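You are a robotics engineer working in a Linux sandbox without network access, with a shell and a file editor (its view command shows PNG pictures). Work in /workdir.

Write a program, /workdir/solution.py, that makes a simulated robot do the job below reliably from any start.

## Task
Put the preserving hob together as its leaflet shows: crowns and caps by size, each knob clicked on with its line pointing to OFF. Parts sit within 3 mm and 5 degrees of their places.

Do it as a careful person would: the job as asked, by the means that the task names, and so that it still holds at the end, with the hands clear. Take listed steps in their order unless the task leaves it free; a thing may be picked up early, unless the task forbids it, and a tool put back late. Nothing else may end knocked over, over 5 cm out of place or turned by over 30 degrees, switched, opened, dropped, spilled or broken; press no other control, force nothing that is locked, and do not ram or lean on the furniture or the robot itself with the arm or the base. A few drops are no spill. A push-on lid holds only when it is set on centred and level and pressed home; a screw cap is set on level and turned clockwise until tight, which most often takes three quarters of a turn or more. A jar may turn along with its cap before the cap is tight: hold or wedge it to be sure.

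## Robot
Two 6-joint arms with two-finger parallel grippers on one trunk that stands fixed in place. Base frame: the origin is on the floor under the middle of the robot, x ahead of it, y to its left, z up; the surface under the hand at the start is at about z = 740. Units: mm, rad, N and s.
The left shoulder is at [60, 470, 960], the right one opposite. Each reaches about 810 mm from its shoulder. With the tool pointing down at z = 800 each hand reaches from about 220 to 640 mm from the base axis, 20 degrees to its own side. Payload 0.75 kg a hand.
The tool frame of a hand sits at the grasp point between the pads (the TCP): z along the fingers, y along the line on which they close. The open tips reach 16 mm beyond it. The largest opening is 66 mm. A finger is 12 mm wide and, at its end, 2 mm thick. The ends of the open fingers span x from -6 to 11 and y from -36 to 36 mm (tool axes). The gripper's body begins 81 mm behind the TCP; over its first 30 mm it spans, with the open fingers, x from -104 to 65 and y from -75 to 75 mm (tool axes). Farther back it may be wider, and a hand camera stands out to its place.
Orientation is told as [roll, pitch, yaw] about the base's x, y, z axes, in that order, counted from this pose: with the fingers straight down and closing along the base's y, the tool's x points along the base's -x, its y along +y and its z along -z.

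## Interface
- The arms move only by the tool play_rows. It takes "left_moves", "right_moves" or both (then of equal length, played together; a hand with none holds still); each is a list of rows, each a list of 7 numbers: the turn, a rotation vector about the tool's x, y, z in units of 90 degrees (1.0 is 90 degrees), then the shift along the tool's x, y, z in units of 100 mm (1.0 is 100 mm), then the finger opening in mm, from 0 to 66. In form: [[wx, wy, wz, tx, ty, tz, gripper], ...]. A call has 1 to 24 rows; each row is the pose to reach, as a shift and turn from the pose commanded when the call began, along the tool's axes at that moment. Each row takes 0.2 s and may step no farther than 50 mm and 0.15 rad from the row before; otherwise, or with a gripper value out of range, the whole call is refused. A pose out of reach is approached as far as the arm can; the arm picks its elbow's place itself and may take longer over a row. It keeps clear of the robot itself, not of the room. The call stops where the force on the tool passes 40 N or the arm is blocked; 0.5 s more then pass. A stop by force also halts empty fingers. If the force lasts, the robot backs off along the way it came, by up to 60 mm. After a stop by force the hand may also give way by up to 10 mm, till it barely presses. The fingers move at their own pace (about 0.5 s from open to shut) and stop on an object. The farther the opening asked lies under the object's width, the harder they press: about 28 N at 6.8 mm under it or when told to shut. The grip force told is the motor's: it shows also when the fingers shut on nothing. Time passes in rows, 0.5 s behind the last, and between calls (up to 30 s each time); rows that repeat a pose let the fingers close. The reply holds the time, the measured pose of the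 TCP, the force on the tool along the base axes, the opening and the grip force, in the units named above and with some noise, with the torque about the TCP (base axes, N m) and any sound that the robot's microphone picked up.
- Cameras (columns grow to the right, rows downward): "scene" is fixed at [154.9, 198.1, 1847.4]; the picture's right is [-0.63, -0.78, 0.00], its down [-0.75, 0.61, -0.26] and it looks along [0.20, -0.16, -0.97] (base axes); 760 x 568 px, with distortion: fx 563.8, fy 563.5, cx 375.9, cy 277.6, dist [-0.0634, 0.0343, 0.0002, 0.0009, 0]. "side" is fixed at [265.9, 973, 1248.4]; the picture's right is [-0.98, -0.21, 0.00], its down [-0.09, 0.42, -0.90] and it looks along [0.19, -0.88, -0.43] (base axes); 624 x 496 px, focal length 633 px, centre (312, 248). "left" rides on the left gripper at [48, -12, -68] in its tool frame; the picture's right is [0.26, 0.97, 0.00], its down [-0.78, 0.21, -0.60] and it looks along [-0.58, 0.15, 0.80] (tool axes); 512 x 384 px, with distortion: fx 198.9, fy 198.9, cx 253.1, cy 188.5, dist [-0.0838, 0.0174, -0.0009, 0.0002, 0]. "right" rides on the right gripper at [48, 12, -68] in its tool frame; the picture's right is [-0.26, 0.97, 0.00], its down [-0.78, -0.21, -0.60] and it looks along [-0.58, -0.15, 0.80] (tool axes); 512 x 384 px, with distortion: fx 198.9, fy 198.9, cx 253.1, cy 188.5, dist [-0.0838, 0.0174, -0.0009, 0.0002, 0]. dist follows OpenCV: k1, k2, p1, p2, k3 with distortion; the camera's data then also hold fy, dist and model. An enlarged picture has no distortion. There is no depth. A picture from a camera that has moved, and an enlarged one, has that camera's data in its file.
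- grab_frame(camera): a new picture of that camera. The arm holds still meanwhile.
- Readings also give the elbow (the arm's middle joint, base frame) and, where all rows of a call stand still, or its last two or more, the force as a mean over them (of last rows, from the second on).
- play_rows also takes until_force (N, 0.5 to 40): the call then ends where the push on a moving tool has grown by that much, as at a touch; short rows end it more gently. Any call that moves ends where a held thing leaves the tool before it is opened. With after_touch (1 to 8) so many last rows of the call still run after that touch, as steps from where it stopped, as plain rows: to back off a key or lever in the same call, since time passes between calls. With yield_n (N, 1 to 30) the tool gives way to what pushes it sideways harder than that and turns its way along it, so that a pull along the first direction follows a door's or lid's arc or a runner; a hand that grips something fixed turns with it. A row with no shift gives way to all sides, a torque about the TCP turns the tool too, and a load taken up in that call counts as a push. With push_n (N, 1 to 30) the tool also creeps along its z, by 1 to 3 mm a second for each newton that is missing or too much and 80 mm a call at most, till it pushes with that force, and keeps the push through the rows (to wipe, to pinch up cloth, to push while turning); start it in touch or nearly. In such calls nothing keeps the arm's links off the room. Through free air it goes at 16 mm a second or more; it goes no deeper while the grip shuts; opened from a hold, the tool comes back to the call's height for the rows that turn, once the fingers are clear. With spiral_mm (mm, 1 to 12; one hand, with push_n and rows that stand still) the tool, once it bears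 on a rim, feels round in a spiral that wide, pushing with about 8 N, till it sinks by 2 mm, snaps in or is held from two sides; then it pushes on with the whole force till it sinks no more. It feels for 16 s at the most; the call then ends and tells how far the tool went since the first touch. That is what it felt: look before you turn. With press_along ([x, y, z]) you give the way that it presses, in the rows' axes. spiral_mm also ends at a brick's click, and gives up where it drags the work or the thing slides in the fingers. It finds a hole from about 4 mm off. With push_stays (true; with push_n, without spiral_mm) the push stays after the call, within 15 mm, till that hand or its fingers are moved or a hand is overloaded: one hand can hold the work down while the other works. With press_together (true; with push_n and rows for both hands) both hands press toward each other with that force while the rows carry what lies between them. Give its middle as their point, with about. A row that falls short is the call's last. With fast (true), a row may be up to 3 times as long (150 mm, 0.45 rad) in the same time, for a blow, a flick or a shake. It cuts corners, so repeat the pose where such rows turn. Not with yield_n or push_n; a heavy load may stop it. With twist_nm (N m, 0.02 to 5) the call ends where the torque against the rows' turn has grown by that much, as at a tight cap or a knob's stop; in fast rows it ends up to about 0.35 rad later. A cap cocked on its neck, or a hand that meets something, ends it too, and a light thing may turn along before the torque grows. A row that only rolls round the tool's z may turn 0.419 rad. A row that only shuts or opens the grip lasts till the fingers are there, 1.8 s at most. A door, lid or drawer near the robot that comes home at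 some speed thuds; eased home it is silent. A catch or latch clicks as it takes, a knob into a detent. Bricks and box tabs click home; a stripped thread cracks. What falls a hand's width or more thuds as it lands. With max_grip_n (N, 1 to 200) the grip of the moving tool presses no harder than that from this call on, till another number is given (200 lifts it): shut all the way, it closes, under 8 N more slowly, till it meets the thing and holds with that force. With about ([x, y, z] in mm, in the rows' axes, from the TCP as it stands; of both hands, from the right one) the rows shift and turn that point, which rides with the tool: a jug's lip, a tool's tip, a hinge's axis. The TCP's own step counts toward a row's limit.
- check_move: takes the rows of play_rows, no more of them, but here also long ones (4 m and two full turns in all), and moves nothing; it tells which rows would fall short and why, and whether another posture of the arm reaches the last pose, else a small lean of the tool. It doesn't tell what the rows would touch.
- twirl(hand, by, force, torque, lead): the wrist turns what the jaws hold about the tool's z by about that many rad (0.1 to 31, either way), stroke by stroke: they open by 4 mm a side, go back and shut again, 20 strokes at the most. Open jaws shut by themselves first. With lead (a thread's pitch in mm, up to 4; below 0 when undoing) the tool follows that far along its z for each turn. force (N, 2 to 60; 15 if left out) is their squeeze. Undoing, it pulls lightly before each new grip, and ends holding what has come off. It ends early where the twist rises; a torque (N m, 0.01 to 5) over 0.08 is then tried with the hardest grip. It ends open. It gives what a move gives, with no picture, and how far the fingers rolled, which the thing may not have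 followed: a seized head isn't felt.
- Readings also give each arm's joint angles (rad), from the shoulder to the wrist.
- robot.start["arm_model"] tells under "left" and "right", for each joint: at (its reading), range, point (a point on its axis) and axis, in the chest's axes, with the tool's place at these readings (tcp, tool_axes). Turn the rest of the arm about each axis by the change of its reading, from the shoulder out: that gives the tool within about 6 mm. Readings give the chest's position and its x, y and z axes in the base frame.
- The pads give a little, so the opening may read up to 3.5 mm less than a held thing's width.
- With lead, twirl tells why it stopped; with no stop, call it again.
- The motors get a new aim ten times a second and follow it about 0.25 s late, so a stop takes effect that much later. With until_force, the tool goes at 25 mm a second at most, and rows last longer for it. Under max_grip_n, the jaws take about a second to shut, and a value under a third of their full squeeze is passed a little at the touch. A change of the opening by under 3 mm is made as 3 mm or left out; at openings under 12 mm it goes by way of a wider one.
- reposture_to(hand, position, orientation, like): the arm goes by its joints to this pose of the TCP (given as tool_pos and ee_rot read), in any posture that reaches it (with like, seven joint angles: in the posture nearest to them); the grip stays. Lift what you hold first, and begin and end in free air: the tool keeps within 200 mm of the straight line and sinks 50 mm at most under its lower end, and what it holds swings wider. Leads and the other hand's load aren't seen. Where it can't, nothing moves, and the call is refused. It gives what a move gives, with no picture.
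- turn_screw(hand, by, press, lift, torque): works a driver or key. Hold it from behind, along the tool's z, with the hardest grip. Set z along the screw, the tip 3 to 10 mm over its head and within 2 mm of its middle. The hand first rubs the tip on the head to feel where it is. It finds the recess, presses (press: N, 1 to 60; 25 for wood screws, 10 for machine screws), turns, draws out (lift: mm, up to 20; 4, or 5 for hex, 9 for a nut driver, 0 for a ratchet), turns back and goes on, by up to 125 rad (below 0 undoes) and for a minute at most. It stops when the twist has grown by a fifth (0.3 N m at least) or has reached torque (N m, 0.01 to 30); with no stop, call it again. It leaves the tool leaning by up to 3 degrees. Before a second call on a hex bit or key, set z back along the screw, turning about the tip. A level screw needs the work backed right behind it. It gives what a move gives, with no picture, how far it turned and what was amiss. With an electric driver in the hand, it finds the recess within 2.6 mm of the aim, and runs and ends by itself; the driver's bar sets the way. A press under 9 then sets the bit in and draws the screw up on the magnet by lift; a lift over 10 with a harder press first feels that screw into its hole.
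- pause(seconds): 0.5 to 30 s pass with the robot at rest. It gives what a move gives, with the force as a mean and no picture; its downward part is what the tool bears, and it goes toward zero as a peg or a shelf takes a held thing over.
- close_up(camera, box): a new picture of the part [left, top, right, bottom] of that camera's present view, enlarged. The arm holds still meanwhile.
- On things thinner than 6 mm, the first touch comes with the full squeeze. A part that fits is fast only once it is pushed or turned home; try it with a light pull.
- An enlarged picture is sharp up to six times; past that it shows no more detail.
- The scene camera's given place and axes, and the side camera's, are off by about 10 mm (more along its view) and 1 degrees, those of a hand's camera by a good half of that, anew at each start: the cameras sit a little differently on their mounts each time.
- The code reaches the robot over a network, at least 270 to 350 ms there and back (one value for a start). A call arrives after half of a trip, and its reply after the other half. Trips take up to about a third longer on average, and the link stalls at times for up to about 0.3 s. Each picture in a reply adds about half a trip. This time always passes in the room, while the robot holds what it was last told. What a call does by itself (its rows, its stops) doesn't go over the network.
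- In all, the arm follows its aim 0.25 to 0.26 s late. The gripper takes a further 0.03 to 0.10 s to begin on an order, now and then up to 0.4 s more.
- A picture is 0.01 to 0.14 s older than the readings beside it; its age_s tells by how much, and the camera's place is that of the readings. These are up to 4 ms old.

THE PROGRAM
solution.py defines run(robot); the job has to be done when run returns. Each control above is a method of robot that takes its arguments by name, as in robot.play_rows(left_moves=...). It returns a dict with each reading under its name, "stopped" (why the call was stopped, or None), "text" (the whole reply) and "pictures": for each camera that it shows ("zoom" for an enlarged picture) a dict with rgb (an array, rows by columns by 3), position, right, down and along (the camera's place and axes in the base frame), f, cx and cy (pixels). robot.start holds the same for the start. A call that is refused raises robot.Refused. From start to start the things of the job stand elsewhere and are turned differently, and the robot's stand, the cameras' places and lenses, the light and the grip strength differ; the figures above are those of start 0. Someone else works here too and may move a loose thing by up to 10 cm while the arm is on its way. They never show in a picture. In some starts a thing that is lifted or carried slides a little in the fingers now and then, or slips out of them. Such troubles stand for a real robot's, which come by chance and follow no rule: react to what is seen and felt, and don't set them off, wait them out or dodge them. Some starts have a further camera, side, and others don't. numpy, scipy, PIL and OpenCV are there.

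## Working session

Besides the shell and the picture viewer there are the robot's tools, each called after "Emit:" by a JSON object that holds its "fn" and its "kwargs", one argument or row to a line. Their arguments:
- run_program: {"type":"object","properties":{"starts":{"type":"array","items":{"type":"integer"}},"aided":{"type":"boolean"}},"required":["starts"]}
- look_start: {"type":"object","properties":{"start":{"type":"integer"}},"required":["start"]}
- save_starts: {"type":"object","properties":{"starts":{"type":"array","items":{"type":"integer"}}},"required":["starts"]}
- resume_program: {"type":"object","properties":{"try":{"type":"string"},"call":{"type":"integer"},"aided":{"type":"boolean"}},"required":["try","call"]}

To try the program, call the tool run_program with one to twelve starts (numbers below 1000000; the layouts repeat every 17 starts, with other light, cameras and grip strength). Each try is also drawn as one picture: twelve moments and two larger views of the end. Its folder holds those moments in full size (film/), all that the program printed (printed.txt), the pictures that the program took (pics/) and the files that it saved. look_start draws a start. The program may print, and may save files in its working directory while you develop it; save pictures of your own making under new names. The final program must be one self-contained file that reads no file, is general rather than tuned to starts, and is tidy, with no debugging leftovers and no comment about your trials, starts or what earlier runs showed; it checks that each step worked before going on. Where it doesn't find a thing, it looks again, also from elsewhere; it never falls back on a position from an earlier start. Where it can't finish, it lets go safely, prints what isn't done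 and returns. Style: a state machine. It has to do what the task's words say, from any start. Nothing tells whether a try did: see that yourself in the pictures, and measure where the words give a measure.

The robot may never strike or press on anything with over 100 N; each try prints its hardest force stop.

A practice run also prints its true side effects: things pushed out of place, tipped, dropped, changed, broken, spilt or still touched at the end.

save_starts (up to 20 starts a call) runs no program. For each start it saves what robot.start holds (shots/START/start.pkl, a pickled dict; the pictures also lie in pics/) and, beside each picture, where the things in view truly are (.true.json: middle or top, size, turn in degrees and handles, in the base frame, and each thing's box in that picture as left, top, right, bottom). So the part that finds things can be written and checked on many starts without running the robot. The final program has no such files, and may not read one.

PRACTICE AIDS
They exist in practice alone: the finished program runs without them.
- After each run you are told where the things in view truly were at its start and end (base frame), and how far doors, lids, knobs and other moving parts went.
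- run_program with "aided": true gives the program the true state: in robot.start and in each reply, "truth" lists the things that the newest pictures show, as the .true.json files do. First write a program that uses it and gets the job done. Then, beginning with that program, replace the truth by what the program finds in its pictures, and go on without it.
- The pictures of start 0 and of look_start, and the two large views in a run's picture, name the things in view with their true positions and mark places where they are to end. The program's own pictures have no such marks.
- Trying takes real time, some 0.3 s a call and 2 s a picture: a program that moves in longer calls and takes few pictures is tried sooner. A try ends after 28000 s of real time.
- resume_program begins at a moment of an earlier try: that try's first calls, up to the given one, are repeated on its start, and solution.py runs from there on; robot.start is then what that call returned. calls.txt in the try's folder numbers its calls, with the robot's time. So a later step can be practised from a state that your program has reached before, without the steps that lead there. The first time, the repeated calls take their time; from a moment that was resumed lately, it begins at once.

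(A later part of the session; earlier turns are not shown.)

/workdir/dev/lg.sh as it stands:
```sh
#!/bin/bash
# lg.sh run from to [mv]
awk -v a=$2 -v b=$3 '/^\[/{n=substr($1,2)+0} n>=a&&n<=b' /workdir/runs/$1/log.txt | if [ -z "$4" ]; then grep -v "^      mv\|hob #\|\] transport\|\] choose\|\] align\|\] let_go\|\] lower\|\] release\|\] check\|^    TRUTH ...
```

```bash
cd /workdir/src; cat g_plan.py f_move.py
```

```text
# ---------------------------------------------------------------- what stands where, and planning

ROBOT_PRISMS = [prism(-50, 0, (250, 700), top=95)] + [prism(*s[:2], radius=110, top=300) for s in SHOULDERS.values()]
TABLE_PRISM = (0, 0, 0, 2000, 2000, 0, TABLE)
WIDE, NARROW = 16., 9.                                   # how much wider than a part the fingers come and go


@dataclass(eq=False)
class Grasp:
    """The hand's pose on a part."""
    T: np.ndarray
    grip: Grip


@dataclass(eq=False)
class Part:
    kind: Kind
    T: np.ndarray
    seat: int = None        # the seat that it has been put on
    relays: int = 0         # how often it has been set down on the way
    move: 'Move' = None     # the move that put it on its seat


@dataclass(eq=False)
class Move:
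    """One pick and place; source and target are poses of the part. Without a seat the target is on the table."""
    cost: float
    part: Part
    side: str
    grasp: Grasp
    source: np.ndarray
    target: np.ndarray
    seat: int = None

    def opening(self, spare):
        return min(OPEN, self.grasp.grip.width + spare)


def hand_model():
    """Points on the outside of the shut hand, and the way each moves as the hand opens."""
    sections = [finger_corners(back) for back in (0, 3, 6, 10, 14, 19, 24, 30, 37, 45, 54, 64, 75)]
    finger = np.vstack([np.vstack([c, (c[0] + c[2]) / 2, (c[1] + c[3]) / 2, (c[2] + c[3]) / 2]) for c in sections])
    finger[:, 1] = np.minimum(finger[:, 1], 28)
    body = np.vstack([block((-30, 30), np.linspace(-75, 75, 21), (-97,)), block((-15, 0, 15), (-75, 75), (-97,)),
                      block((36, 48, 60), (-28, -14, 0, 14, 28), (-72, -95)),
                      block((-112, -100, -88), np.linspace(-32, 32, 9), (-105,)),
                      block((-72, -56), np.linspace(-32, 32, 5), (-115,)),
                      block((-45, 45), (-45, 45), (-130, -215))])
    ways = np.repeat([(0, .5, 0), (0, -.5, 0), (0, 0, 0)], [len(finger), len(finger), len(body)], axis=0)
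    return np.vstack([finger, finger * (1, -1, 1), body]), ways


HAND_POINTS, HAND_WAYS = hand_model()


def hand_points(opening):
    return HAND_POINTS + np.multiply.outer(opening, HAND_WAYS)


def part_points(kind):
    """Points on the outside of a part."""
    if kind is SUPPORT:
        side = np.vstack([block((55,), np.linspace(-55, 55, 15), (0,)), block((20, 55), (0,), (kind.height,))])
        return np.vstack(carry(turns(4), side))
    return lathe([(kind.radius, 0), (kind.radius / 2, 0), (kind.radius, kind.height)], sides=16)


def top_of(kind, T):
    return carry(T, part_points(kind))[:, 2].max()


def bottom_of(kind, T):
    return carry(T, np.vstack([piece.corners for piece in kind.shape]))[:, 2].min()


def clearance(points, prisms, far=30.):
    """Least distance of each set of points (..., n, 3) from the prisms, up to `far`."""
    least = np.full(points.shape[:-1], far)
    low, high = points.reshape(-1, 3).min(0) - far, points.reshape(-1, 3).max(0) + far
    for x, y, yaw, half_x, half_y, radius, top in prisms:
        size = np.hypot(half_x, half_y) + radius
        if top < low[2] or not (low[0] - size < x < high[0] + size and low[1] - size < y < high[1] + size):
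            continue
        near = points[..., 2] < top + far
        dx, dy, dz = (points[near] - (x, y, top)).T
        u, v = abs(dx * np.cos(yaw) + dy * np.sin(yaw)) - half_x, abs(dy * np.cos(yaw) - dx * np.sin(yaw)) - half_y
        aside = np.hypot(np.maximum(u, 0), np.maximum(v, 0)) - radius
        least[near] = np.minimum(least[near], np.hypot(np.maximum(aside, 0), np.maximum(dz, 0)))
    return least.min(-1)


def grasps_on(kind):
    """The ways to hold a part; the fingertips reach a little past the contacts."""
    return [Grasp(pose(grip.point, (np.radians(grip.roll), 0, 0))
                  @ hand_pose((0, 0, 0), np.radians(yaw), np.radians(tilt)) @ pose(3 * UP), grip)
            for grip in kind.grips for yaw in grip.yaws for tilt in grip.tilts]


def obstacle(part):
    """The prisms that a part takes up, and their frame."""
    if lean(part.T) < .15:
        return part.kind.prisms, part.T
    points = carry(part.T, part_points(part.kind))
    middle = points.mean(0) * (1, 1, 0)
    return [prism(radius=np.linalg.norm((points - middle)[:, :2], axis=1).max(), top=points[:, 2].max())], pose(middle)


class World:
    """The hob, the parts, and the moves that the arms can make among them."""

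    def __init__(self, arms, hob, leaflet, front):
        self.arms, self.hob, self.leaflet, self.front = arms, hob, leaflet, front
        self.parts = []
        self.phantoms = []      # parts that were not there when looked for from near by, or could not be reached
        self.upset = set()      # kinds of which a part has been lost from sight, and may have turned over
        self.snags = []         # hand poses at which something has gone wrong

    def seat_pose(self, kind, seat):
        return self.hob @ pose(kind.seats[seat])

    def free_seats(self, kind):
        taken = [part.seat for part in self.parts if part.kind is kind]
        return [seat for seat in range(len(kind.seats)) if seat not in taken]

    def loose(self):
        return [part for part in self.parts if part.seat is None]

    def missing(self):
        """The kinds of which not all parts are known."""
        return [kind for kind in KINDS if sum(part.kind is kind for part in self.parts) < len(kind.seats)]

    def over_hob(self, T, margin=0):
        return np.linalg.norm(np.maximum(abs((inv(self.hob) @ T)[:2, 3]) - (100, 195), 0)) <= margin

    def behind_leaflet(self, T):
        x, y = (inv(self.leaflet) @ T)[:2, 3]
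        return x > 10 and abs(y) < 205

    def astray(self, part):
        """Whether a loose part is anything but upright on the table."""
        return lean(part.T) > .15 or self.over_hob(part.T)

    def admit(self, parts):
        """Add the parts, the first ones first, as far as they are missing and their place is not taken."""
        for part in parts:
            same = [other for other in self.phantoms + self.parts if other.kind is part.kind]
            if (part.kind in self.missing() and all(apart(part.T, other.T) > 20 for other in self.loose())
                    and all(np.linalg.norm((part.T - other.T)[:3, 3]) > 20 for other in same)):
                self.parts.append(part)

    def lose(self, part):
        """Forget where a part is."""
        self.parts = [other for other in self.parts if other is not part]
        self.upset.add(part.kind)

    def prisms(self, without=None):
        """All obstacles, the table first."""
        groups = [(ROBOT_PRISMS, pose(TABLE * UP)), (HOB_PRISMS, self.hob), (LEAFLET_PRISMS, self.leaflet)]
        groups += [obstacle(part) for part in self.parts if part is not without]
        return np.array([TABLE_PRISM] + [
            (*carry(T, [(x, y, 0)])[0, :2], heading(T), half_x, half_y, radius, T[2, 3] + top)
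            for prisms, T in groups for x, y, half_x, half_y, radius, top in prisms])

    def touches(self, kind, T, without=None):
        """Whether a part at this pose is close to anything but the table."""
        return clearance(carry(T, part_points(kind)), self.prisms(without)[1:]) < 8

    def floors(self, point, reach, without=None):
        """The heights of what something may rest on within reach of a point: the lowest and the three highest."""
        spot = np.array([[*point[:2], 0]])
        gaps = [(clearance(spot, [row], reach + 1), row[-1]) for row in self.prisms(without)]
        lowest = TABLE + DECK * self.over_hob(pose(point))
        return sorted({round(top) for gap, top in gaps if gap < reach and lowest < top < TABLE + 100})[-3:] + [lowest]

    def things(self, near, without=None):
        """The parts about a pose, as things that block the view."""
        return [(part.kind.shape, part.T) for part in self.parts if part is not without and apart(part.T, near) < 260]

    def blockers(self, near, without=None):
        return self.things(near, without) + [(HOB, self.hob)]

    def strain(self, side, hands, rise):
        """How awkward each of the hand poses is for the arm; infinite if it cannot take it and rise from it."""
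        calibration = self.arms[side].calibration
        _, shoulder, elbow, forearm, pitch, roll = calibration.joints(hands).T
        _, _, raised_elbow, _, _, raised_roll = calibration.joints(pose(rise * UP) @ hands).T
        able = ((shoulder < -.2) & (elbow > .45) & (raised_elbow > .33) & (elbow < 2.3) & (abs(forearm) < 1.7)
                & (pitch > .35) & (pitch < 2.05) & (abs(roll) < 2.85)
                & (abs(roll + (raised_roll - roll) * 150 / rise) < 2.95))
        strain = ((lean(hands @ DOWN) / .55) ** 2 + .12 * roll ** 2 + .3 * forearm ** 2
                  + 25 * np.maximum(.75 - elbow, 0) ** 2 + 3 * np.maximum(.7 - pitch, 0))
        return np.where(able, strain, np.inf)

    def options(self, side, kind, poses, grasps, prisms, spare, bold=False):
        """For each grasp, the least cost of having it on the part at one of these poses, and that pose.

        A bold grasp may be askew, and its fingertips may come down on what the part lies on."""
        hands = pose(7 * bold * UP) @ poses[None] @ np.array([grasp.T for grasp in grasps])[:, None]
        askew = abs(hands[..., 2, 1])
        cost = np.where((lean(hands @ DOWN) < .92) & (askew < (.55 if bold else .22)), 10 * bold * askew, np.inf)
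        able = np.isfinite(cost)
        if able.any():
            cost[able] += self.strain(side, hands[able], 60 if kind is SUPPORT else 35)
        able = np.isfinite(cost)
        if able.any():
            openings = np.minimum([grasp.grip.width + spare for grasp in grasps], OPEN)[able.nonzero()[0]]
            room = clearance(carry(hands[able], hand_points(openings)), prisms)
            cost[able] += np.where(room > 1.5, 4 * np.exp(-room / 3.5), np.inf)
            for snag in self.snags:
                cost[able] += 3 * np.exp(-((twist(inv(snag) @ hands[able]) / np.repeat([25, .3], 3)) ** 2).sum(1))
        return cost.min(1) + [grasp.grip.price / 2 for grasp in grasps], poses[cost.argmin(1)]

    def seatings(self, kind, seats, grasps, prisms):
        """The options for each arm at each seat."""
        barred = np.array([0 if grasp.grip.final else np.inf for grasp in grasps])
        raised, found = pose(kind.let_go * UP), {}
        for side in self.arms:
            for seat in seats:
                poses = raised @ self.seat_pose(kind, seat) @ turns(kind.symmetry)
                costs, best = self.options(side, kind, poses, grasps, prisms, NARROW)
                found[side, seat] = costs + barred, inv(raised) @ best
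        return found

    def spots(self, kind, lying, prisms):
        """Free poses on the table between the arms where a part can be set down, with their costs."""
        rest = pose((-kind.height / 2, 0, kind.radius)) @ spin(1, np.pi / 2) if lying else np.eye(4)
        yaws = np.radians(np.arange(0, 90, 15) if kind is SUPPORT else np.arange(0, 360, 30))
        yaws = yaws if lying or kind.symmetry else yaws[:1]
        places = block(np.arange(-self.front, -100., 12.), np.arange(-420., 421., 12.), (0,))
        poses = (self.hob @ pose(places)[:, None] @ spin(2, yaws)).reshape(-1, 4, 4)
        poses = poses[abs(poses[:, 1, 3]) < 230]
        inside = block(*[np.linspace(-.5, .5, 5) * kind.radius] * 2, (0,))
        points = carry(poses @ rest, np.vstack([part_points(kind), inside]))
        edge = carry(inv(self.hob), points)[..., 0].min(1) + self.front
        room = np.minimum(clearance(points, prisms[1:], 45.), edge - (0 if kind is SUPPORT else 30 if lying else 15))
        poses, room = poses[room > 6], room[room > 6]
        cost = 3 * np.exp(-room / 12)
        reach = np.max([apart(poses, pose(shoulder)) for shoulder in SHOULDERS.values()], axis=0)
        chosen = []
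        for i in np.argsort(cost + np.maximum(reach - 540, 0) / 100):
            turned = abs(wrap(heading(poses[i]) - heading(poses[chosen])))
            if ((apart(poses[i], poses[chosen]) > 45) | (turned > .2)).all():
                chosen.append(i)
                if len(chosen) == (48 if len(yaws) > 1 else 10):
                    break
        return zip(poses[chosen] @ rest, cost[chosen])

    def plan(self, part, holding=None, direct=True, bold=False):
        """The best next move that brings a part to a free seat, directly or by way of the table; None if none does.

        With `holding`, the part is in the hand already, as that move has it."""
        kind, prisms, every = part.kind, self.prisms(part), grasps_on(part.kind)
        seats = self.free_seats(kind) or [part.seat]
        ends = self.seatings(kind, seats, every, prisms)
        if holding:
            grasps, picks = [holding.grasp], {holding.side: (np.zeros(1), holding.source[None])}
        else:
            grasps, poses = every, part.T @ turns(kind.symmetry)
            picks = {side: self.options(side, kind, poses, every, prisms, WIDE, bold) for side in self.arms}

        def leg(side, end, seat=None, extra=0.):
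            costs = picks[side][0] + end[0] + extra
            g = costs.argmin()
            return Move(costs[g], part, side, grasps[g], picks[side][1][g], end[1][g], seat)

        firsts = self.seatings(kind, seats, grasps, prisms) if holding else ends
        moves = [leg(side, end, seat) for (side, seat), end in firsts.items() if direct and side in picks]
        toll = 2.5 + 6 * part.relays
        to_go = {side: np.min([ends[side, seat][0] for seat in seats], axis=0) for side in self.arms}
        for lying in (False, True)[:1 + (lean(part.T) > 1 and kind is not SUPPORT)]:
            if min((move.cost for move in moves), default=np.inf) < toll + 1:
                break
            from_spot = dict(to_go)
            for spot, cost in self.spots(kind, lying, prisms):
                poses = spot @ turns(0 if lying else kind.symmetry)
                there = {side: self.options(side, kind, poses, every, prisms, WIDE) for side in self.arms}
                onward = min((there[side][0] + from_spot[side]).min() for side in self.arms)
                extra = toll + cost + (min(onward, 50) if lying and part.relays < 2 else onward)
                for side in self.arms:
                    to_go[side] = np.minimum(to_go[side], there[side][0] + extra)
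                for side in picks:
                    end = self.options(side, kind, poses, grasps, prisms, WIDE) if holding else there[side]
                    moves.append(leg(side, end, extra=extra))
        return min((move for move in moves if np.isfinite(move.cost)), key=lambda move: move.cost, default=None)

    def best_move(self, parts, bold=False):
        moves = [self.plan(part, bold=bold) for part in parts]
        return min(filter(None, moves), key=lambda move: move.cost, default=None)

    def make_room(self, stuck):
        """A move that sets aside the nearest part of a later step, for parts that cannot be reached or seated."""
        def distance(part):
            return min(0 if self.over_hob(part.T) and part.seat is None else apart(part.T, other.T) for other in stuck)

        later = [part for part in self.parts if stuck and KINDS.index(part.kind) > KINDS.index(stuck[0].kind)]
        near = [part for part in later if distance(part) < part.kind.radius + 70 and part.relays < 2
                and (part.seat is None or part.kind is not KNOB)]
        return next(filter(None, (self.plan(part, direct=False) for part in sorted(near, key=distance))), None)

    def route(self, side, start, end, points, prisms, margin):
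        """The lowest way from over the start to over the end on which the points pass clear of everything."""
        for z in max(start[2, 3], end[2, 3]) + np.arange(0., 170., 10.):
            path = self.arms[side].sweep(*(pose((z - T[2, 3]) * UP) @ T for T in (start, end)))
            if clearance(carry(path, points), prisms, margin + 1).min() > margin:
                break
        return path


# ---------------------------------------------------------------- moving an arm

OPEN = 66.
FULL_REACH = 597.                                        # shoulder to wrist, with the elbow still a little bent
WRIST_BEHIND = WRIST + TIPS[2, 3]                        # from the fingertips to the wrist
JOINT_RANGE = np.array([(-3, -3, .15, -3, .1, -3.02), (3, -.16, 2.85, 3, 2.17, 3.02)])


def hand_pose(position, yaw, tilt):
    """The hand facing along yaw, its fingers tilted forward from straight down."""
    return pose(position) @ spin(2, yaw) @ spin(1, -np.asarray(tilt)) @ DOWN


def straight(start, end, count):
    change = twist(inv(start) @ end) * np.linspace(0, 1, count)[:, None]
    return start @ pose(change[:, :3], change[:, 3:])


def trail(q, trend):
    """How far the joints come to rest from their command, by sag and by friction against the way they went."""
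    lever = np.linalg.norm(forward(q)[:2, 3]) / 500
    sag = np.array([0, .025 * lever - .004, .007, 0, .001, 0])
    return sag - trend * np.array([.0045, .003 + .0095 * lever, .0055, .001, .0015, .0045])


class Arm:
    """One arm: its commanded pose, its readings and its camera."""

    def __init__(self, robot, side):
        self.robot, self.side = robot, side
        self.calibration = Calibration(side)
        self.mount = MOUNTS[side]
        self.reply = robot.start
        self.command = self.reading()
        self.opening = OPEN
        self.trend = np.zeros(6)                         # the way each joint went last
        self.droop, self.droop_doubt = np.zeros(6), 1.   # sag beyond the expected, and how little it is known
        self.offset_sums = np.zeros((6, 7))              # normal equations for the camera's offsets
        self.synced = False
        self.heard = ''                                  # what the microphone has picked up

    def reading(self):
        roll, pitch, yaw = self.reply[self.side + '_ee_rot']
        return pose(self.reply[self.side + '_tool_pos']) @ spin(2, yaw) @ spin(1, pitch) @ spin(0, roll) @ DOWN

    def angles(self, tool):
        return backward(inv(self.calibration.shoulder) @ tool)

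    def hand(self):
        return self.calibration.hand(self.angles(self.reading()))

    def width(self):
        return self.reply[self.side + '_grip_width']

    def within_reach(self, hands, point=(0, 0, 0)):
        """The hand poses, tilted about a point of the hand to keep the elbow bent and the wrist off its stop."""
        pivot, wrist = np.moveaxis(carry(hands, [point, (0, 0, -WRIST_BEHIND)]), -2, 0)
        inward, back = self.calibration.ends(self.calibration.values)[0][:3, 3] - pivot, wrist - pivot
        tilted = lambda angle: pose(pivot, unit(np.cross(back, inward)) * angle[..., None]) @ pose(-pivot) @ hands
        a, b = np.linalg.norm(inward, axis=-1), np.linalg.norm(back, axis=-1)
        angle = np.maximum(corner(a, b, np.linalg.norm(inward - back, axis=-1)) - corner(a, b, FULL_REACH), 0)
        for _ in range(4):
            angle = angle + .4 * np.maximum(self.calibration.joints(tilted(angle))[..., 4] - 2.1, 0)
        return tilted(angle)

    def sweep(self, start, end):
        """Hand poses on which the joints turn evenly, but that the fingertips change their height evenly."""
        q = self.calibration.joints(self.within_reach(np.array([start, end])))
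        path = self.calibration.hand(np.linspace(*q, 70))
        path[:, 2, 3] = np.linspace(start[2, 3], end[2, 3], len(path))
        return self.within_reach(path)

    def play(self, tools, **options):
        """Command the tool poses row by row. False if the robot stopped the move."""
        for first in range(0, len(tools), 24):
            rows = twist(inv(self.command) @ np.array(tools[first:first + 24]))
            moves = [[*(row[3:] * 2 / np.pi).tolist(), *(row[:3] / 100).tolist(), float(self.opening)] for row in rows]
            self.reply = self.robot.play_rows(**{self.side + '_moves': moves}, **options)
            self.heard += self.reply['text'].partition('heard:')[2].partition('\n')[0]
            if self.reply['stopped']:
                self.command, self.synced = self.reading(), False
                return False
            self.command = tools[first:first + 24][-1]
        return True

    def sync(self):
        """Make the commanded pose known again; the hand has to be in free air."""
        q, self.trend = self.angles(self.reading()), np.zeros(6)
        tool = self.calibration.shoulder @ forward(np.clip(q - trail(q, self.trend), *JOINT_RANGE))
        angles = Rotation.from_matrix((tool @ DOWN)[:3, :3]).as_euler('xyz')
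        try:
            self.reply = self.robot.reposture_to(
                hand=self.side, position=tool[:3, 3].tolist(), orientation=angles.tolist(),
                like=[float(a) for a in self.reply[self.side + '_joint angles']])
        except self.robot.Refused:
            return
        self.synced = not self.reply['stopped']
        self.command = tool if self.synced else self.reading()
        self.droop, self.droop_doubt = np.zeros(6), 1.

    def follow(self, path, step=42., free=True, **options):
        """Lead the hand along a dense path of true poses, at most `step` mm a row, allowing for sag and friction.

        False if the move was stopped, or if it was to be free of contact and has not got there."""
        path = self.within_reach(path)
        q = np.unwrap(self.calibration.joints(path), axis=0)
        now = self.angles(self.reading())
        last_leg = q[-1] - q[max(0, len(q) - 1 - max(1, len(q) // 8))]
        moving = abs(q[-1] - now) > .002
        trend = np.where(abs(last_leg) > .002, np.sign(last_leg), np.where(moving, np.sign(q[-1] - now), self.trend))
        ramp = np.linspace(0, 1, len(q))[:, None] ** .3
        lead = (self.angles(self.command) - q[0]) * (1 - ramp) - (trail(q[-1], trend) + self.droop) * ramp
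        aims = np.clip(q + lead, *JOINT_RANGE)
        tools = self.calibration.shoulder @ forward(aims)
        change = twist(inv(tools[:-1]) @ tools[1:])
        effort = np.maximum(np.linalg.norm(change[:, :3], axis=1) / step, np.linalg.norm(change[:, 3:], axis=1) / .135)
        effort = np.r_[0, np.cumsum(effort + 1e-9)]
        pace = np.ones(int(effort[-1]) + 1) if effort[-1] < 2 else np.r_[.5, np.ones(int(effort[-1])), .5, .2]
        marks = np.cumsum(pace) / pace.sum() * effort[-1]
        aims = np.stack([np.interp(marks, effort, column) for column in aims.T], 1)
        done = self.play(list(self.calibration.shoulder @ forward(np.vstack([aims, aims[-1]]))), **options)
        self.trend = trend
        self.droop_doubt += .15 + (abs(q[-1] - now).max() / .15) ** 2
        if done and free:
            done = np.linalg.norm(self.hand()[:3, 3] - path[-1, :3, 3]) < 22
            gain = self.droop_doubt = self.droop_doubt / (self.droop_doubt + 1)
            miss = np.clip(self.angles(self.reading()) - q[-1], -.03, .03)
            self.droop = np.clip(self.droop + gain * miss, -.06, .06)
            self.synced &= done and abs(self.droop).max() < .035
        return done

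    def swing(self, end):
        """Move the hand round the shoulder, through air that is known to be free."""
        return self.follow(self.sweep(self.hand(), end))

    def shift(self, target, step=42., **options):
        """Move the hand in a straight line."""
        return self.follow(straight(self.hand(), target, 25), step, **options)

    def settle(self, target, slack, tries, point=(0, 0, 0)):
        """Bring a point of the hand near to where the target pose has it, by the slack in x, y, z and yaw."""
        for _ in range(tries):
            hand = self.hand()
            miss = np.r_[carry(hand, [point])[0] - carry(target, [point])[0], heading(hand @ inv(target))]
            if (abs(miss) < slack).all():
                break
            if not self.shift(target):
                return False
        return True

    def relax(self):
        """Command the arm to where it is, so that it neither presses nor pulls."""
        q, self.trend = self.angles(self.reading()), np.zeros(6)
        rest = self.calibration.shoulder @ forward(q - trail(q, self.trend) - self.droop)
        return self.play(list(straight(self.command, rest, 4)[1:]))

    def grip(self, opening):
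        self.opening = opening
        self.droop_doubt += 2
        return self.play([self.command] * 2)

    def push(self):
        """The force with which the hand presses down."""
        return self.reply[self.side + '_wrist_force'][2]

    def clicked(self):
        """Whether something has been heard to snap on, and not to pop off since."""
        return max(self.heard.rfind('snap'), self.heard.rfind('click')) > self.heard.rfind('pop')

    def view(self, picture, q):
        """The view of a picture that this hand's camera took at these joint angles."""
        hand = self.calibration.hand(q)
        view = View(picture, hand @ self.mount, fingers_at(hand, self.width()))
        view.hand, view.q = hand, q
        return view

    def angles_in(self, picture):
        """The joint angles at which the camera was where the picture says.

        Its told place differs from the readings by an offset in the tool's frame and one in the base frame."""
        tool = camera_pose(picture) @ inv(TIPS @ MOUNTS[self.side])
        terms = np.c_[tool[:3, :3], np.eye(3)]
        self.offset_sums += terms.T @ np.c_[terms, (self.reading() - tool)[:3, 3]]
        offsets = np.linalg.solve(self.offset_sums[:, :6] + np.diag([.01] * 3 + [.1] * 3), self.offset_sums[:, 6])
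        return self.angles(pose(terms @ offsets) @ tool)

    def look(self):
        picture = self.robot.grab_frame(camera=self.side)['pictures'][self.side]
        return self.view(picture, self.angles_in(picture))

    def look_closer(self, whole, points):
        """An enlarged view of the region that the points take up in the whole view."""
        px = np.clip(whole.project(points), 0, whole.size)
        factor = np.clip((whole.size / (np.ptp(px, axis=0) + 30)).min(), 1.3, 4)
        box = zoom_box(whole.picture, (px.min(0) + px.max(0)) / 2, factor)
        picture = self.robot.close_up(camera=self.side, box=box)['pictures']['zoom']
        return self.view(picture, self.angles_in(picture))

    def parking(self):
        y = np.sign(SHOULDERS[self.side][1])
        return hand_pose((40, 200 * y, 985), np.arctan2(-270 * y, -20), 0)
```

```bash
cd /workdir/dev; ./lg.sh 019_start73 345 440 | cut -c1-220 | head -60; echo; ./lg.sh 019_start73 215 250 mv | cut -c1-200; sed -n 1,164p ../src/c_things.py
```

```text
[350 583s 461r] grasp 
 held #26 pic357 mixer tube share 0.86 n 87 x [-0.7 0.3 0.1 -0.2 0.8 0.1] w 19.9 lean 1.4
 held #27 pic362 mixer tube share 0.80 n 82 x [0.4 -0.1 -0.4 0.3 -0. 0.1] w 19.9 lean 0.4
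 OFF [-0.8 1.2 42.4 -0.3 -0.4 0. ] 
 held #29 pic369 mixer tube share 0.82 n 55 x [1.1 -0.6 -1.5 -0.2 -1.2 0.1] w 19.9 lean 1.0
 OFF [-1. -0.4 9.8 0.5 -1. -0.1] 
[370 613s 475r] inspect 
 stand #31 pic374 mixer tube share 0.97 n 64 x [-0. 0.4 -0.2 0.6 0.9 0. ] lean 1.1
 OFF [-0.3 0.2 -0.5 0.5 0.9 0. ] 
 
[373 615s 477r] survey 
 fallen? mixer tube [408.7 239.7 802. ] 24 share 0.04 n 5 at [416.1 228.7 787.1] lean 44
 loose 13 seated 1
[384 623s 500r] approach mixer tube left tilt 16 from [337.2 331.6 740. ] to [536. 56. 762.] seat 1 cost 1.8
 stand #33 pic390 mixer tube share 0.86 n 116 x [1.8 0.3 0.2 -0.1 0.1 -0. ] lean 0.2
 stand #34 pic393 mixer tube share 0.81 n 113 x [-0.2 -0.2 0.5 -0.1 0.4 0. ] lean 0.6
[392 646s 505r] grasp 
 held #35 pic399 mixer tube share 0.91 n 100 x [-0.2 0.2 -0.7 -0.1 -0.3 0.1] w 18.7 lean 0.8
 held #36 pic404 mixer tube share 0.80 n 91 x [1.3 -0.5 -1.9 -0.2 -1.3 0.1] w 18.7 lean 0.9
 OFF [-2.3 -0.6 40.9 0.2 -1. 0.1] 
 held #38 pic417 mixer tube share 0.95 n 52 x [-0.4 0.2 0.4 -0.3 -0.6 0.2] w 18.7 lean 1.1
 OFF [2. 0.1 8.7 0.4 -1.1 -0.2] 
[418 689s 522r] inspect 
 stand #40 pic422 mixer tube share 0.89 n 59 x [1.2 0.3 0.7 0.2 -0.3 -0. ] lean 0.4
 OFF [1.1 -0.1 0.3 0.3 -0.5 0.1] 
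 
[421 690s 523r] survey 
 fallen? mixer tube [408.7 239.7 802. ] 24 share 0.03 n 4 at [426.7 232.6 787.3] lean 45
 loose 12 seated 2
 SETBACK 8 in choose -> survey
[432 698s 540r] survey 
 fallen? mixer tube [408.7 239.7 802. ] 24 share 0.03 n 4 at [424.8 235.6 787.8] lean 47
 loose 12 seated 2

[215 350s 347r] transport 
[215 350s 347r] replan 
[215 350s 348r] transport 
 mv 216 d [0. 0. 88.8] miss [0.9 0.3 -0.8 -0.1 -0.3 0.2] F [-0.5 0. -6.7] w 18.7 
 mv 217 d [201.3 75.8 0.8] miss [-0.9 -1.6 -0.3 0.2 0.2 -0.4] F [-12.4 9.6 0. ] w 18.7 
 mv 218 d [0.9 1.6 -19.7] miss [0.2 -0.9 1.3 0.1 0.2 0. ] F [0.5 -1.5 2.4] w 18.7 
[218 360s 351r] align 
 held #14 pic221 mixer tube share 0.63 n 55 x [1.1 -0.1 -1.5 -0.7 -0.2 -0.4] w 18.7 lean 0.7
 hob #15 pic221 hob share 0.95 n 218 x [0.2 0.1 -0.3 0.2 -0. 0. ] [-0.1 -0. 0.1 0. 0.1 0. ]
 OFF [0.3 0.7 43.5 0.9 -0.1 0.1] 
[220 360s 352r] lower 
 mv 221 d [-0.2 0.7 -9.7] miss [-0.6 0.5 -0.2 -0. -0.1 -0. ] F [-11.9 9.2 0.8] w 18.7 h 33.8 
 mv 222 d [0.6 -0.5 -5.3] miss [1. -0.8 2.3 -0.3 -0.4 -0.1] F [-3.2 3.2 2.7] w 18.7 h 30.8 
 mv 223 d [-1. 0.8 -2.3] miss [-0.5 1.3 -1.3 0.3 0.2 0.2] F [-11. 9.2 1.3] w 18.7 h 27.2 
 mv 224 d [0.5 -1.3 1.3] miss [1.5 0.4 1.4 -0.1 -0.2 0.2] F [-2.7 1. -4.2] w 18.7 h 29.9 
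 mv 225 d [-1.5 -0.4 -9.9] miss [-0.5 1.9 1.4 0.1 -0.2 0.1] F [0.8 -0.9 5.1] w 18.7 h 21.4 
 mv 226 d [0.5 -1.9 -8.4] miss [1.2 0.7 7.8 -0.2 -0.8 0.1] F [-5.3 6.7 7.2] w 18.7 h 20.8 
 mv 227 d [-1.2 -0.7 6. ] miss [-0.4 2.1 -5.5 0.2 -0.2 -0.2] F [-0.5 2. 0.3] w 18.7 h 21.2 
 mv 228 d [0.4 -2.1 3. ] miss [-2.1 1.9 -2.3 0.2 0.2 0.1] F [-8.9 9.9 0.1] w 18.7 h 21.9 
 mv 229 d [2.1 -1.9 2.3] miss [-1. 0.6 1. 0. 0. 0.2] F [-11.3 10.1 0.3] w 18.7 h 25.2 
 mv 230 d [1. -0.6 -1. ] miss [0.3 -0.9 0.3 -0.1 -0. 0.2] F [-10.2 8.8 1.5] w 18.7 h 24.6 
 mv 231 d [-0.3 0.9 -8.8] miss [0.9 -0.5 5.2 0.1 -0.5 -0.2] F [5.6 -4.3 6.2] w 18.7 h 21.0 
 mv 232 d [-0.9 0.5 6. ] miss [-0.8 -1.8 -1.5 0. 0.2 -0.1] F [0.5 -1.3 -5.6] w 18.7 h 25.5 
 mv 233 d [0.6 1.3 -1. ] miss [-0.6 -1.3 0.4 -0.3 0.1 -0.2] F [13.6 -13.3 -4.3] w 18.7 h 24.9 
 mv 234 d [0.6 1.3 -0.4] miss [-0.5 -1.2 2.4 -0. 0. 0.1] F [-9.4 8.5 1.8] w 18.7 h 26.9 
 mv 235 d [0.5 1.2 -2.4] miss [0.1 -1.5 1.1 -0.1 -0. -0. ] F [-1. 1.3 1.5] w 18.7 h 25.6 
 mv 236 d [-0.1 1.5 -9.6] miss [-0. -0.7 5.4 0.1 -0.4 -0.3] F [4.7 -5.5 7.7] w 18.7 h 21.4 
 mv 237 d [0.3 1.1 6. ] miss [-0.4 1.1 -1.3 0.1 0.2 -0. ] F [0. -2. -5.6] w 18.7 h 26.0 
 mv 238 d [0.9 -1. -1.2] miss [1.1 1.9 1.1 -0.2 0. -0. ] F [-10.1 8.4 1.1] w 18.7 h 26.0 
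 mv 239 d [-1.1 -1.9 -1.1] miss [0.8 2.3 1.3 -0.1 0.1 0.5] F [-11.1 11.3 2. ] w 18.7 h 26.2 
 mv 240 d [-0.8 -2.3 -1.3] miss [2. -0. 0.3 -0.3 -0.5 0.1] F [4.4 -1.8 1.8] w 18.7 h 25.2 
 mv 241 d [-2. 0. -8.8] miss [1.3 0.7 4.5 -0.2 -0.5 0.1] F [-3.9 4.4 5.2] w 18.7 h 20.8 
 mv 242 d [-1.8 -0.7 6. ] miss [1.5 0.3 0.1 0.1 -0.1 0.4] F [4.3 -3.3 -4.4] w 18.7 h 27.0 
 mv 243 d [-1.7 0.2 -2.6] miss [0.2 0. 0.3 0.1 -0. 0. ] F [13.5 -11. -4.5] w 18.7 h 24.7 
 mv 244 d [-0.2 -0. -8.8] miss [0.9 0.3 5.3 0.1 -0.4 -0.3] F [-1. 1.2 6.1] w 18.7 h 21.1 
[244 402s 365r] back_off 
 mv 245 d [-0.7 -0.7 17.9] miss [-1.5 -0.4 -2.7 0.3 0.4 -0.2] F [1.2 -1.7 -6.4] w 18.7 
[245 404s 366r] align 
 held #16 pic248 mixer tube share 0.55 n 42 x [-0. 0.1 0. -0.1 -0.6 -0. ] w 18.7 lean 0.6
 hob #17 pic248 hob share 0.92 n 208 x [0.3 -0.2 -0.3 0.1 -0.1 -0. ] [-0.1 0.1 0.3 -0. 0.1 0. ]
 OFF [1.5 -0.7 36.5 -0.2 -0.5 -0.1] 
[247 404s 368r] lower 
 mv 248 d [1.4 0.7 -2. ] miss [-0.1 0.1 -0.1 -0.2 -0. -0.2] F [0.1 0.9 1.6] w 18.7 h 33.9 
 mv 249 d [0.1 -0.1 -5.4] miss [-0.5 0.5 0.5 0.1 0.2 -0.2] F [-11. 9.8 1.3] w 18.7 h 29.0 
 mv 250 d [0.5 -0.5 -9. ] miss [-0.3 0.1 1.2 -0.2 -0.2 -0.1] F [2.6 -2.6 3.3] w 18.7 h 21.3 
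 mv 251 d [0.3 -0.1 -8.2] miss [1.3 -0.3 7.8 0. -0.7 -0.2] F [-10.2 9.1 5.5] w 18.7 h 20.8 
 mv 252 d [-1.3 0.3 6. ] miss [-0.3 -1.2 0.7 -0.2 -0.2 -0.2] F [6.6 -5.6 -6.3] w 18.7 h 27.4 
 mv 253 d [0.3 1.2 -3.2] miss [-1.3 -0.3 2.2 0. 0.1 -0.1] F [-11.1 10.7 1.5] w 18.7 h 26.5 
 mv 254 d [1.3 0.3 -2.2] miss [-0.9 -0.6 0.8 0.1 0.1 -0.1] F [-12.6 10.1 0.8] w 18.7 h 25.1 
 mv 255 d [0.9 0.6 -0.8] miss [-0.7 -1. -0.1 0.1 0.1 -0.1] F [-11.6 10.5 0.8] w 18.7 h 24.2 
 mv 256 d [0.7 1. -8.4] miss [1.9 -0.9 4.9 -0.1 -0.7 -0.3] F [2.4 -2.4 7.8] w 18.7 h 20.7 
 mv 257 d [-1.9 0.9 6. ] miss [0.5 0.1 -1.9 0.3 0.1 0.1] F [-0.2 -0.2 -5.7] w 18.7 h 24.8 
 mv 258 d [-0.8 -0.6 -9.1] miss [2.6 1.2 4.6 -0.1 -0.5 0.3] F [3.1 -2.7 7.7] w 18.7 h 20.3 
 mv 259 d [-2.4 -0.8 6. ] miss [2.2 0.5 1.6 -0.3 -0.6 0.4] F [10.4 -8.5 -5.4] w 18.7 h 27.9 
 mv 260 d [-1.7 -0.4 -4.1] miss [-0.8 1.2 -0.1 -0.1 0. 0. ] F [-7.3 6.7 -1.1] w 18.7 h 23.7 
 mv 261 d [0.8 -1.2 0.1] miss [-1.1 1.5 0.1 0.1 0.1 0.1] F [-10.5 9.1 0.7] w 18.7 h 23.9 
 mv 262 d [1.1 -1.5 -0.1] miss [-1.1 1.3 0.2 0.1 0.1 0.1] F [-11.6 9.5 1.4] w 18.7 h 24.0 
 mv 263 d [1.1 -1.3 -8.7] miss [2.1 -0.7 5.4 -0. -0.3 0. ] F [-7. 7.1 6.1] w 18.7 h 20.7 
 mv 264 d [-2.6 0.7 6. ] miss [1.1 -0. -2.4 -0. -0. 0. ] F [13.5 -11.5 -4.3] w 18.7 h 24.3 
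 mv 265 d [-1.3 0.4 -0.1] miss [1.1 -0.4 0.3 -0. -0. 0. ] F [11.8 -9.8 -3.6] w 18.7 h 24.5 
 mv 266 d [-1.1 0.4 -0.3] miss [0.9 -0.4 0.3 -0. 0. 0.1] F [13.4 -11. -4. ] w 18.7 h 24.5 
 mv 267 d [-0.9 0.4 -0.3] miss [0.8 -0.4 0.4 -0. 0. 0.1] F [12.8 -10.9 -4.2] w 18.7 h 24.6 
 mv 268 d [-0.8 0.4 -8.9] miss [1.5 -0.2 4.9 0. -0.5 -0.3] F [0.3 0.2 6.6] w 18.7 h 20.5 


# ---------------------------------------------------------------- the hob, its parts and the hand

TABLE = 740.
DECK, PLATE = 42., 47.                                   # heights of the hob's top and plates over the table
BURNERS = {'large': (125., 29.), 'small': (0., 21.), 'medium': (-125., 25.)}    # y on the hob, crown radius
BURNER_X, STEM_X = 30., -66.
SLANTS = (0, 8, 16, 23, 29, 35, 40, 45, 50)              # tilts of the hand on an upright part, in degrees
TILTS = (*SLANTS, 70, 90, 110, 130, 135, 140, -8, -16, -23, -29, -35, -45, -70, -90, -110, -135)


def prism(x=0., y=0., half=(0., 0.), radius=0., top=0.):
    """An obstacle: a rounded upright block, solid down to the table."""
    return x, y, *half, radius, top


@dataclass(eq=False)
class Grip:
    """A place on a part where the fingers may hold it."""
    point: tuple            # midway between the two contacts
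    width: float
    price: float = 0.       # how much worse it is than the best grip
    final: bool = True      # whether it will do for putting the part on its seat
    yaws: tuple = (0,)      # how the hand may face about the part's axis, in degrees
    tilts: tuple = TILTS    # and how it may be tilted from that axis
    roll: float = 0.        # 90 where the fingers close along that axis


@dataclass(eq=False)
class Kind:
    """What is known about one sort of part. Its frame is at the middle of its foot."""
    name: str
    shape: list
    prisms: list
    radius: float
    height: float
    symmetry: int           # how many turns about z look alike; 0 for a round part
    least_share: float      # of its edges must be found from above for it to count as seen
    grips: list
    seats: list             # its places, in the hob's frame
    depth: float            # how far it sinks from first meeting its seat
    let_go: float           # how far above its seat the fingers may open
    waist: float = None     # the height about which it has much the same outline upside down


def end_mark(radius, z, colour, sides=48):
    """A circle that shows on an end face."""
    return Piece(lathe([(radius, z), (radius, z + .01)], sides=sides), colour, decal=True)


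def tube_kind():
    shape = [Piece(lathe([(7.5, 0), (9, 1.5), (9, 24)]), 'brass', 1.),
             Piece(lathe([(10.5, 24), (10.5, 41), (8.5, 43)]), 'brass', 1.),
             end_mark(5.25, 43, 'black', 24)]
    grips = [Grip((0, 0, 33), 21), Grip((0, 0, 39), 21, price=2), Grip((0, 0, 13), 18, price=4, final=False),
             Grip((0, 0, 21.5), 43, price=6, final=False, yaws=(0, 180), tilts=(0,), roll=90)]
    return Kind('mixer tube', shape, [prism(radius=10.5, top=43)], radius=10.5, height=43, symmetry=0,
                least_share=.4, grips=grips, depth=25, let_go=11, waist=21.5,
                seats=[(BURNER_X, y, PLATE - 25) for y, _ in BURNERS.values()])


def crown_kind(size):
    y, r = BURNERS[size]
    shape = [Piece(lathe([(r - 6.5, 0), (r - 5.5, 1), (r - 5.5, 7)]), None),
             Piece(lathe([(r, 7), (r, 25)]), 'grey', creases=True),
             end_mark(12.5, 25, 'grey'), end_mark(12.5, -.01, 'grey'), end_mark(r - 6.5, -.01, 'grey')]
    return Kind(size + ' crown', shape, [prism(radius=r, top=25)], radius=r, height=25, symmetry=0,
                least_share=.55, grips=[Grip((0, 0, 16.5), 2 * r)], depth=17, let_go=0, waist=16,
                seats=[(BURNER_X, y, PLATE + 1)])


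def cap_kind(size):
    y, r = BURNERS[size][0], BURNERS[size][1] + 1
    dome = [(r * np.cos(a), 14 + 3 * np.sin(a)) for a in np.linspace(0, 1.45, 6)]
    shape = [Piece(lathe([(9.5, 0), (10.5, 1), (10.5, 6)]), 'black'), Piece(lathe([(r, 6)] + dome), 'black'),
             end_mark(9.5, -.01, 'grey')]
    grips = [Grip((0, 0, 10), 2 * r), Grip((0, 0, 8), 2 * r, price=2, final=False, tilts=(130, 135, 140))]
    return Kind(size + ' cap', shape, [prism(radius=r, top=17)], radius=r, height=17, symmetry=0,
                least_share=.65, grips=grips, depth=6, let_go=0, waist=10, seats=[(BURNER_X, y, PLATE + 20)])


def support_kind():
    side = [block((48.2, 55), (-55, 55), (0, 8.3)), block((48.4, 54.5), (-3.3, 3.3), (8.3, 50.9)),
            block((18.3, 54.5), (-3.3, 3.3), (43.9, 50.9))]
    shape = [Piece(carry(spin(2, k * np.pi / 2), corners), 'black', 3.) for k in range(4) for corners in side]
    prisms = [p for s in (1, -1) for p in (
        prism(s * 36.5, 0, (18.5, 3.5), top=52), prism(0, s * 36.5, (3.5, 18.5), top=52),
        prism(s * 51.5, 0, (3.5, 55), top=8), prism(0, s * 51.5, (55, 3.5), top=8))]
    return Kind('pan support', shape, prisms, radius=78, height=52, symmetry=4,
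                least_share=.65, grips=[Grip((-28, 0, 46.5), 7, tilts=SLANTS)], depth=5, let_go=0,
                seats=[(BURNER_X, y, DECK) for y, _ in BURNERS.values()])


def knob_kind():
    ridge = np.vstack([block((-17, 17), (-4, 4), (13, 25)), block((-15, 15), (-6, 6), (13, 25)),
                       block((-15, 15), (-4, 4), (27,))])
    shape = [Piece(lathe([(18, 0), (18, 13.5)]), 'black'), Piece(ridge, 'black'),
             Piece(block((3.5, 15.5), (-1.25, 1.25), (27, 27.01)), 'white', .7, decal=True)]
    grips = [Grip((0, 0, 21), 12, yaws=(0, 180), tilts=tuple(tilt for tilt in TILTS if abs(tilt) <= 35)),
             Grip((0, 0, 8), 36, price=3, final=False, yaws=tuple(range(0, 360, 20)), tilts=(45, 90, 135)),
             Grip((0, 0, 13.5), 27, price=6, final=False, yaws=(0, 180), tilts=tuple(range(0, 360, 30)), roll=90)]
    return Kind('knob', shape, [prism(radius=18, top=13.5), prism(half=(17, 6), top=27)], radius=18, height=27,
                symmetry=1, least_share=.65, grips=grips, depth=12, let_go=1.5,
                seats=[(STEM_X, y, DECK + .3) for y, _ in BURNERS.values()])


TUBE, SUPPORT, KNOB = tube_kind(), support_kind(), knob_kind()
CROWNS, CAPS = [crown_kind(size) for size in BURNERS], [cap_kind(size) for size in BURNERS]
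STEPS = [[TUBE], CROWNS, CAPS, [SUPPORT], [KNOB]]        # in the leaflet's order
KINDS = [kind for step in STEPS for kind in step]


def hob_model():
    shape = [Piece(block((-100, 100), (-195, 195), (8, DECK)), 'red', 6.)]
    prisms = [prism(half=(100, 195), top=DECK), prism(60, -205, (7, 11), top=31)]     # the body, the gas inlet
    for y, r in BURNERS.values():
        plate = (BURNER_X - 47, BURNER_X + 47), (y - 47, y + 47)
        shape += [
            Piece(block(*plate, (PLATE - .01, PLATE)), 'steel', 4., True),
            Piece(block(*plate, (DECK, PLATE - .05)), None, 50.),
            Piece(block((-45, -39), (y - 1.2, y + 1.2), (DECK, DECK + .01)), 'white', 1.5, True),
            Piece(lathe([(3, DECK), (3, DECK + 11), (2, DECK + 12)], STEM_X, y, 16), 'brass', 1.5),
            Piece(lathe([(r + 2, PLATE), (r + 2, PLATE + 8)], BURNER_X, y, 16), None, 50.),
            Piece(lathe([(2.5, PLATE), (2.5, PLATE + 20)], BURNER_X + 27, y - 26, 6), None, 50.)]
        prisms += [prism(BURNER_X, y, (47, 47), top=PLATE), prism(BURNER_X, y, radius=r + 2, top=PLATE + 8),
                   prism(BURNER_X + 27, y - 26, radius=2.5, top=PLATE + 20), prism(STEM_X, y, radius=3, top=DECK + 12)]
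    return shape, prisms


HOB, HOB_PRISMS = hob_model()
LEAFLET = [Piece(carry(spin(1, .61), block((0, .5), (-213, 213), (0, 297))), 'white', 8.)]     # it leans back
LEAFLET_PRISMS = [prism(97 + k * 20, 0, (100, 218), top=30 + k * 29) for k in range(9)]

# The hand's frame has the tool's axes and lies midway between the fingertips.
TIPS = pose((2.5, 0, 16))
MOUNTS = {'left': inv(TIPS) @ pose((47.7, -12.8, -67.8), (-.5435, -.419, 1.2638)),
          'right': inv(TIPS) @ pose((47.7, 12.8, -67.8), (-.448, -.582, 1.7592))}


def finger_corners(back):
    """Cross-section of the +y finger at a distance behind its tip, with the hand shut."""
    inner, outer = 4.95 + .368 * back, 4.95 + .193 * back
    return np.vstack([block((-inner, inner), (.102 * back,), (-back,)),
                      block((-outer, outer), (1.8 + .446 * back,), (-back,))])


FINGER_ENDS = [Piece(np.vstack([finger_corners(0), finger_corners(30)]) * (1, s, 1), 'black', 1.) for s in (1, -1)]
FINGER_ROOTS = [Piece(np.vstack([finger_corners(30), finger_corners(72) + (1, 2, 0)]) * (1, s, 1), 'black', 50.)
                for s in (1, -1)]


def fingers_at(T, opening):
    """The fingers as things that block the view."""
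    return [([end, root], T @ pose((0, s * opening / 2, 0)))
            for end, root, s in zip(FINGER_ENDS, FINGER_ROOTS, (1, -1))]


def finger_shape(opening):
    """The ends of both fingers, with only the edges that show against the background."""
    shape = [Piece(end.corners + (0, s * opening / 2, 0), 'black', 1.) for end, s in zip(FINGER_ENDS, (1, -1))]
    for piece in shape:
        piece.edges = piece.edges[piece.edges[:, 0, 2] > -29.5]
    return shape
```

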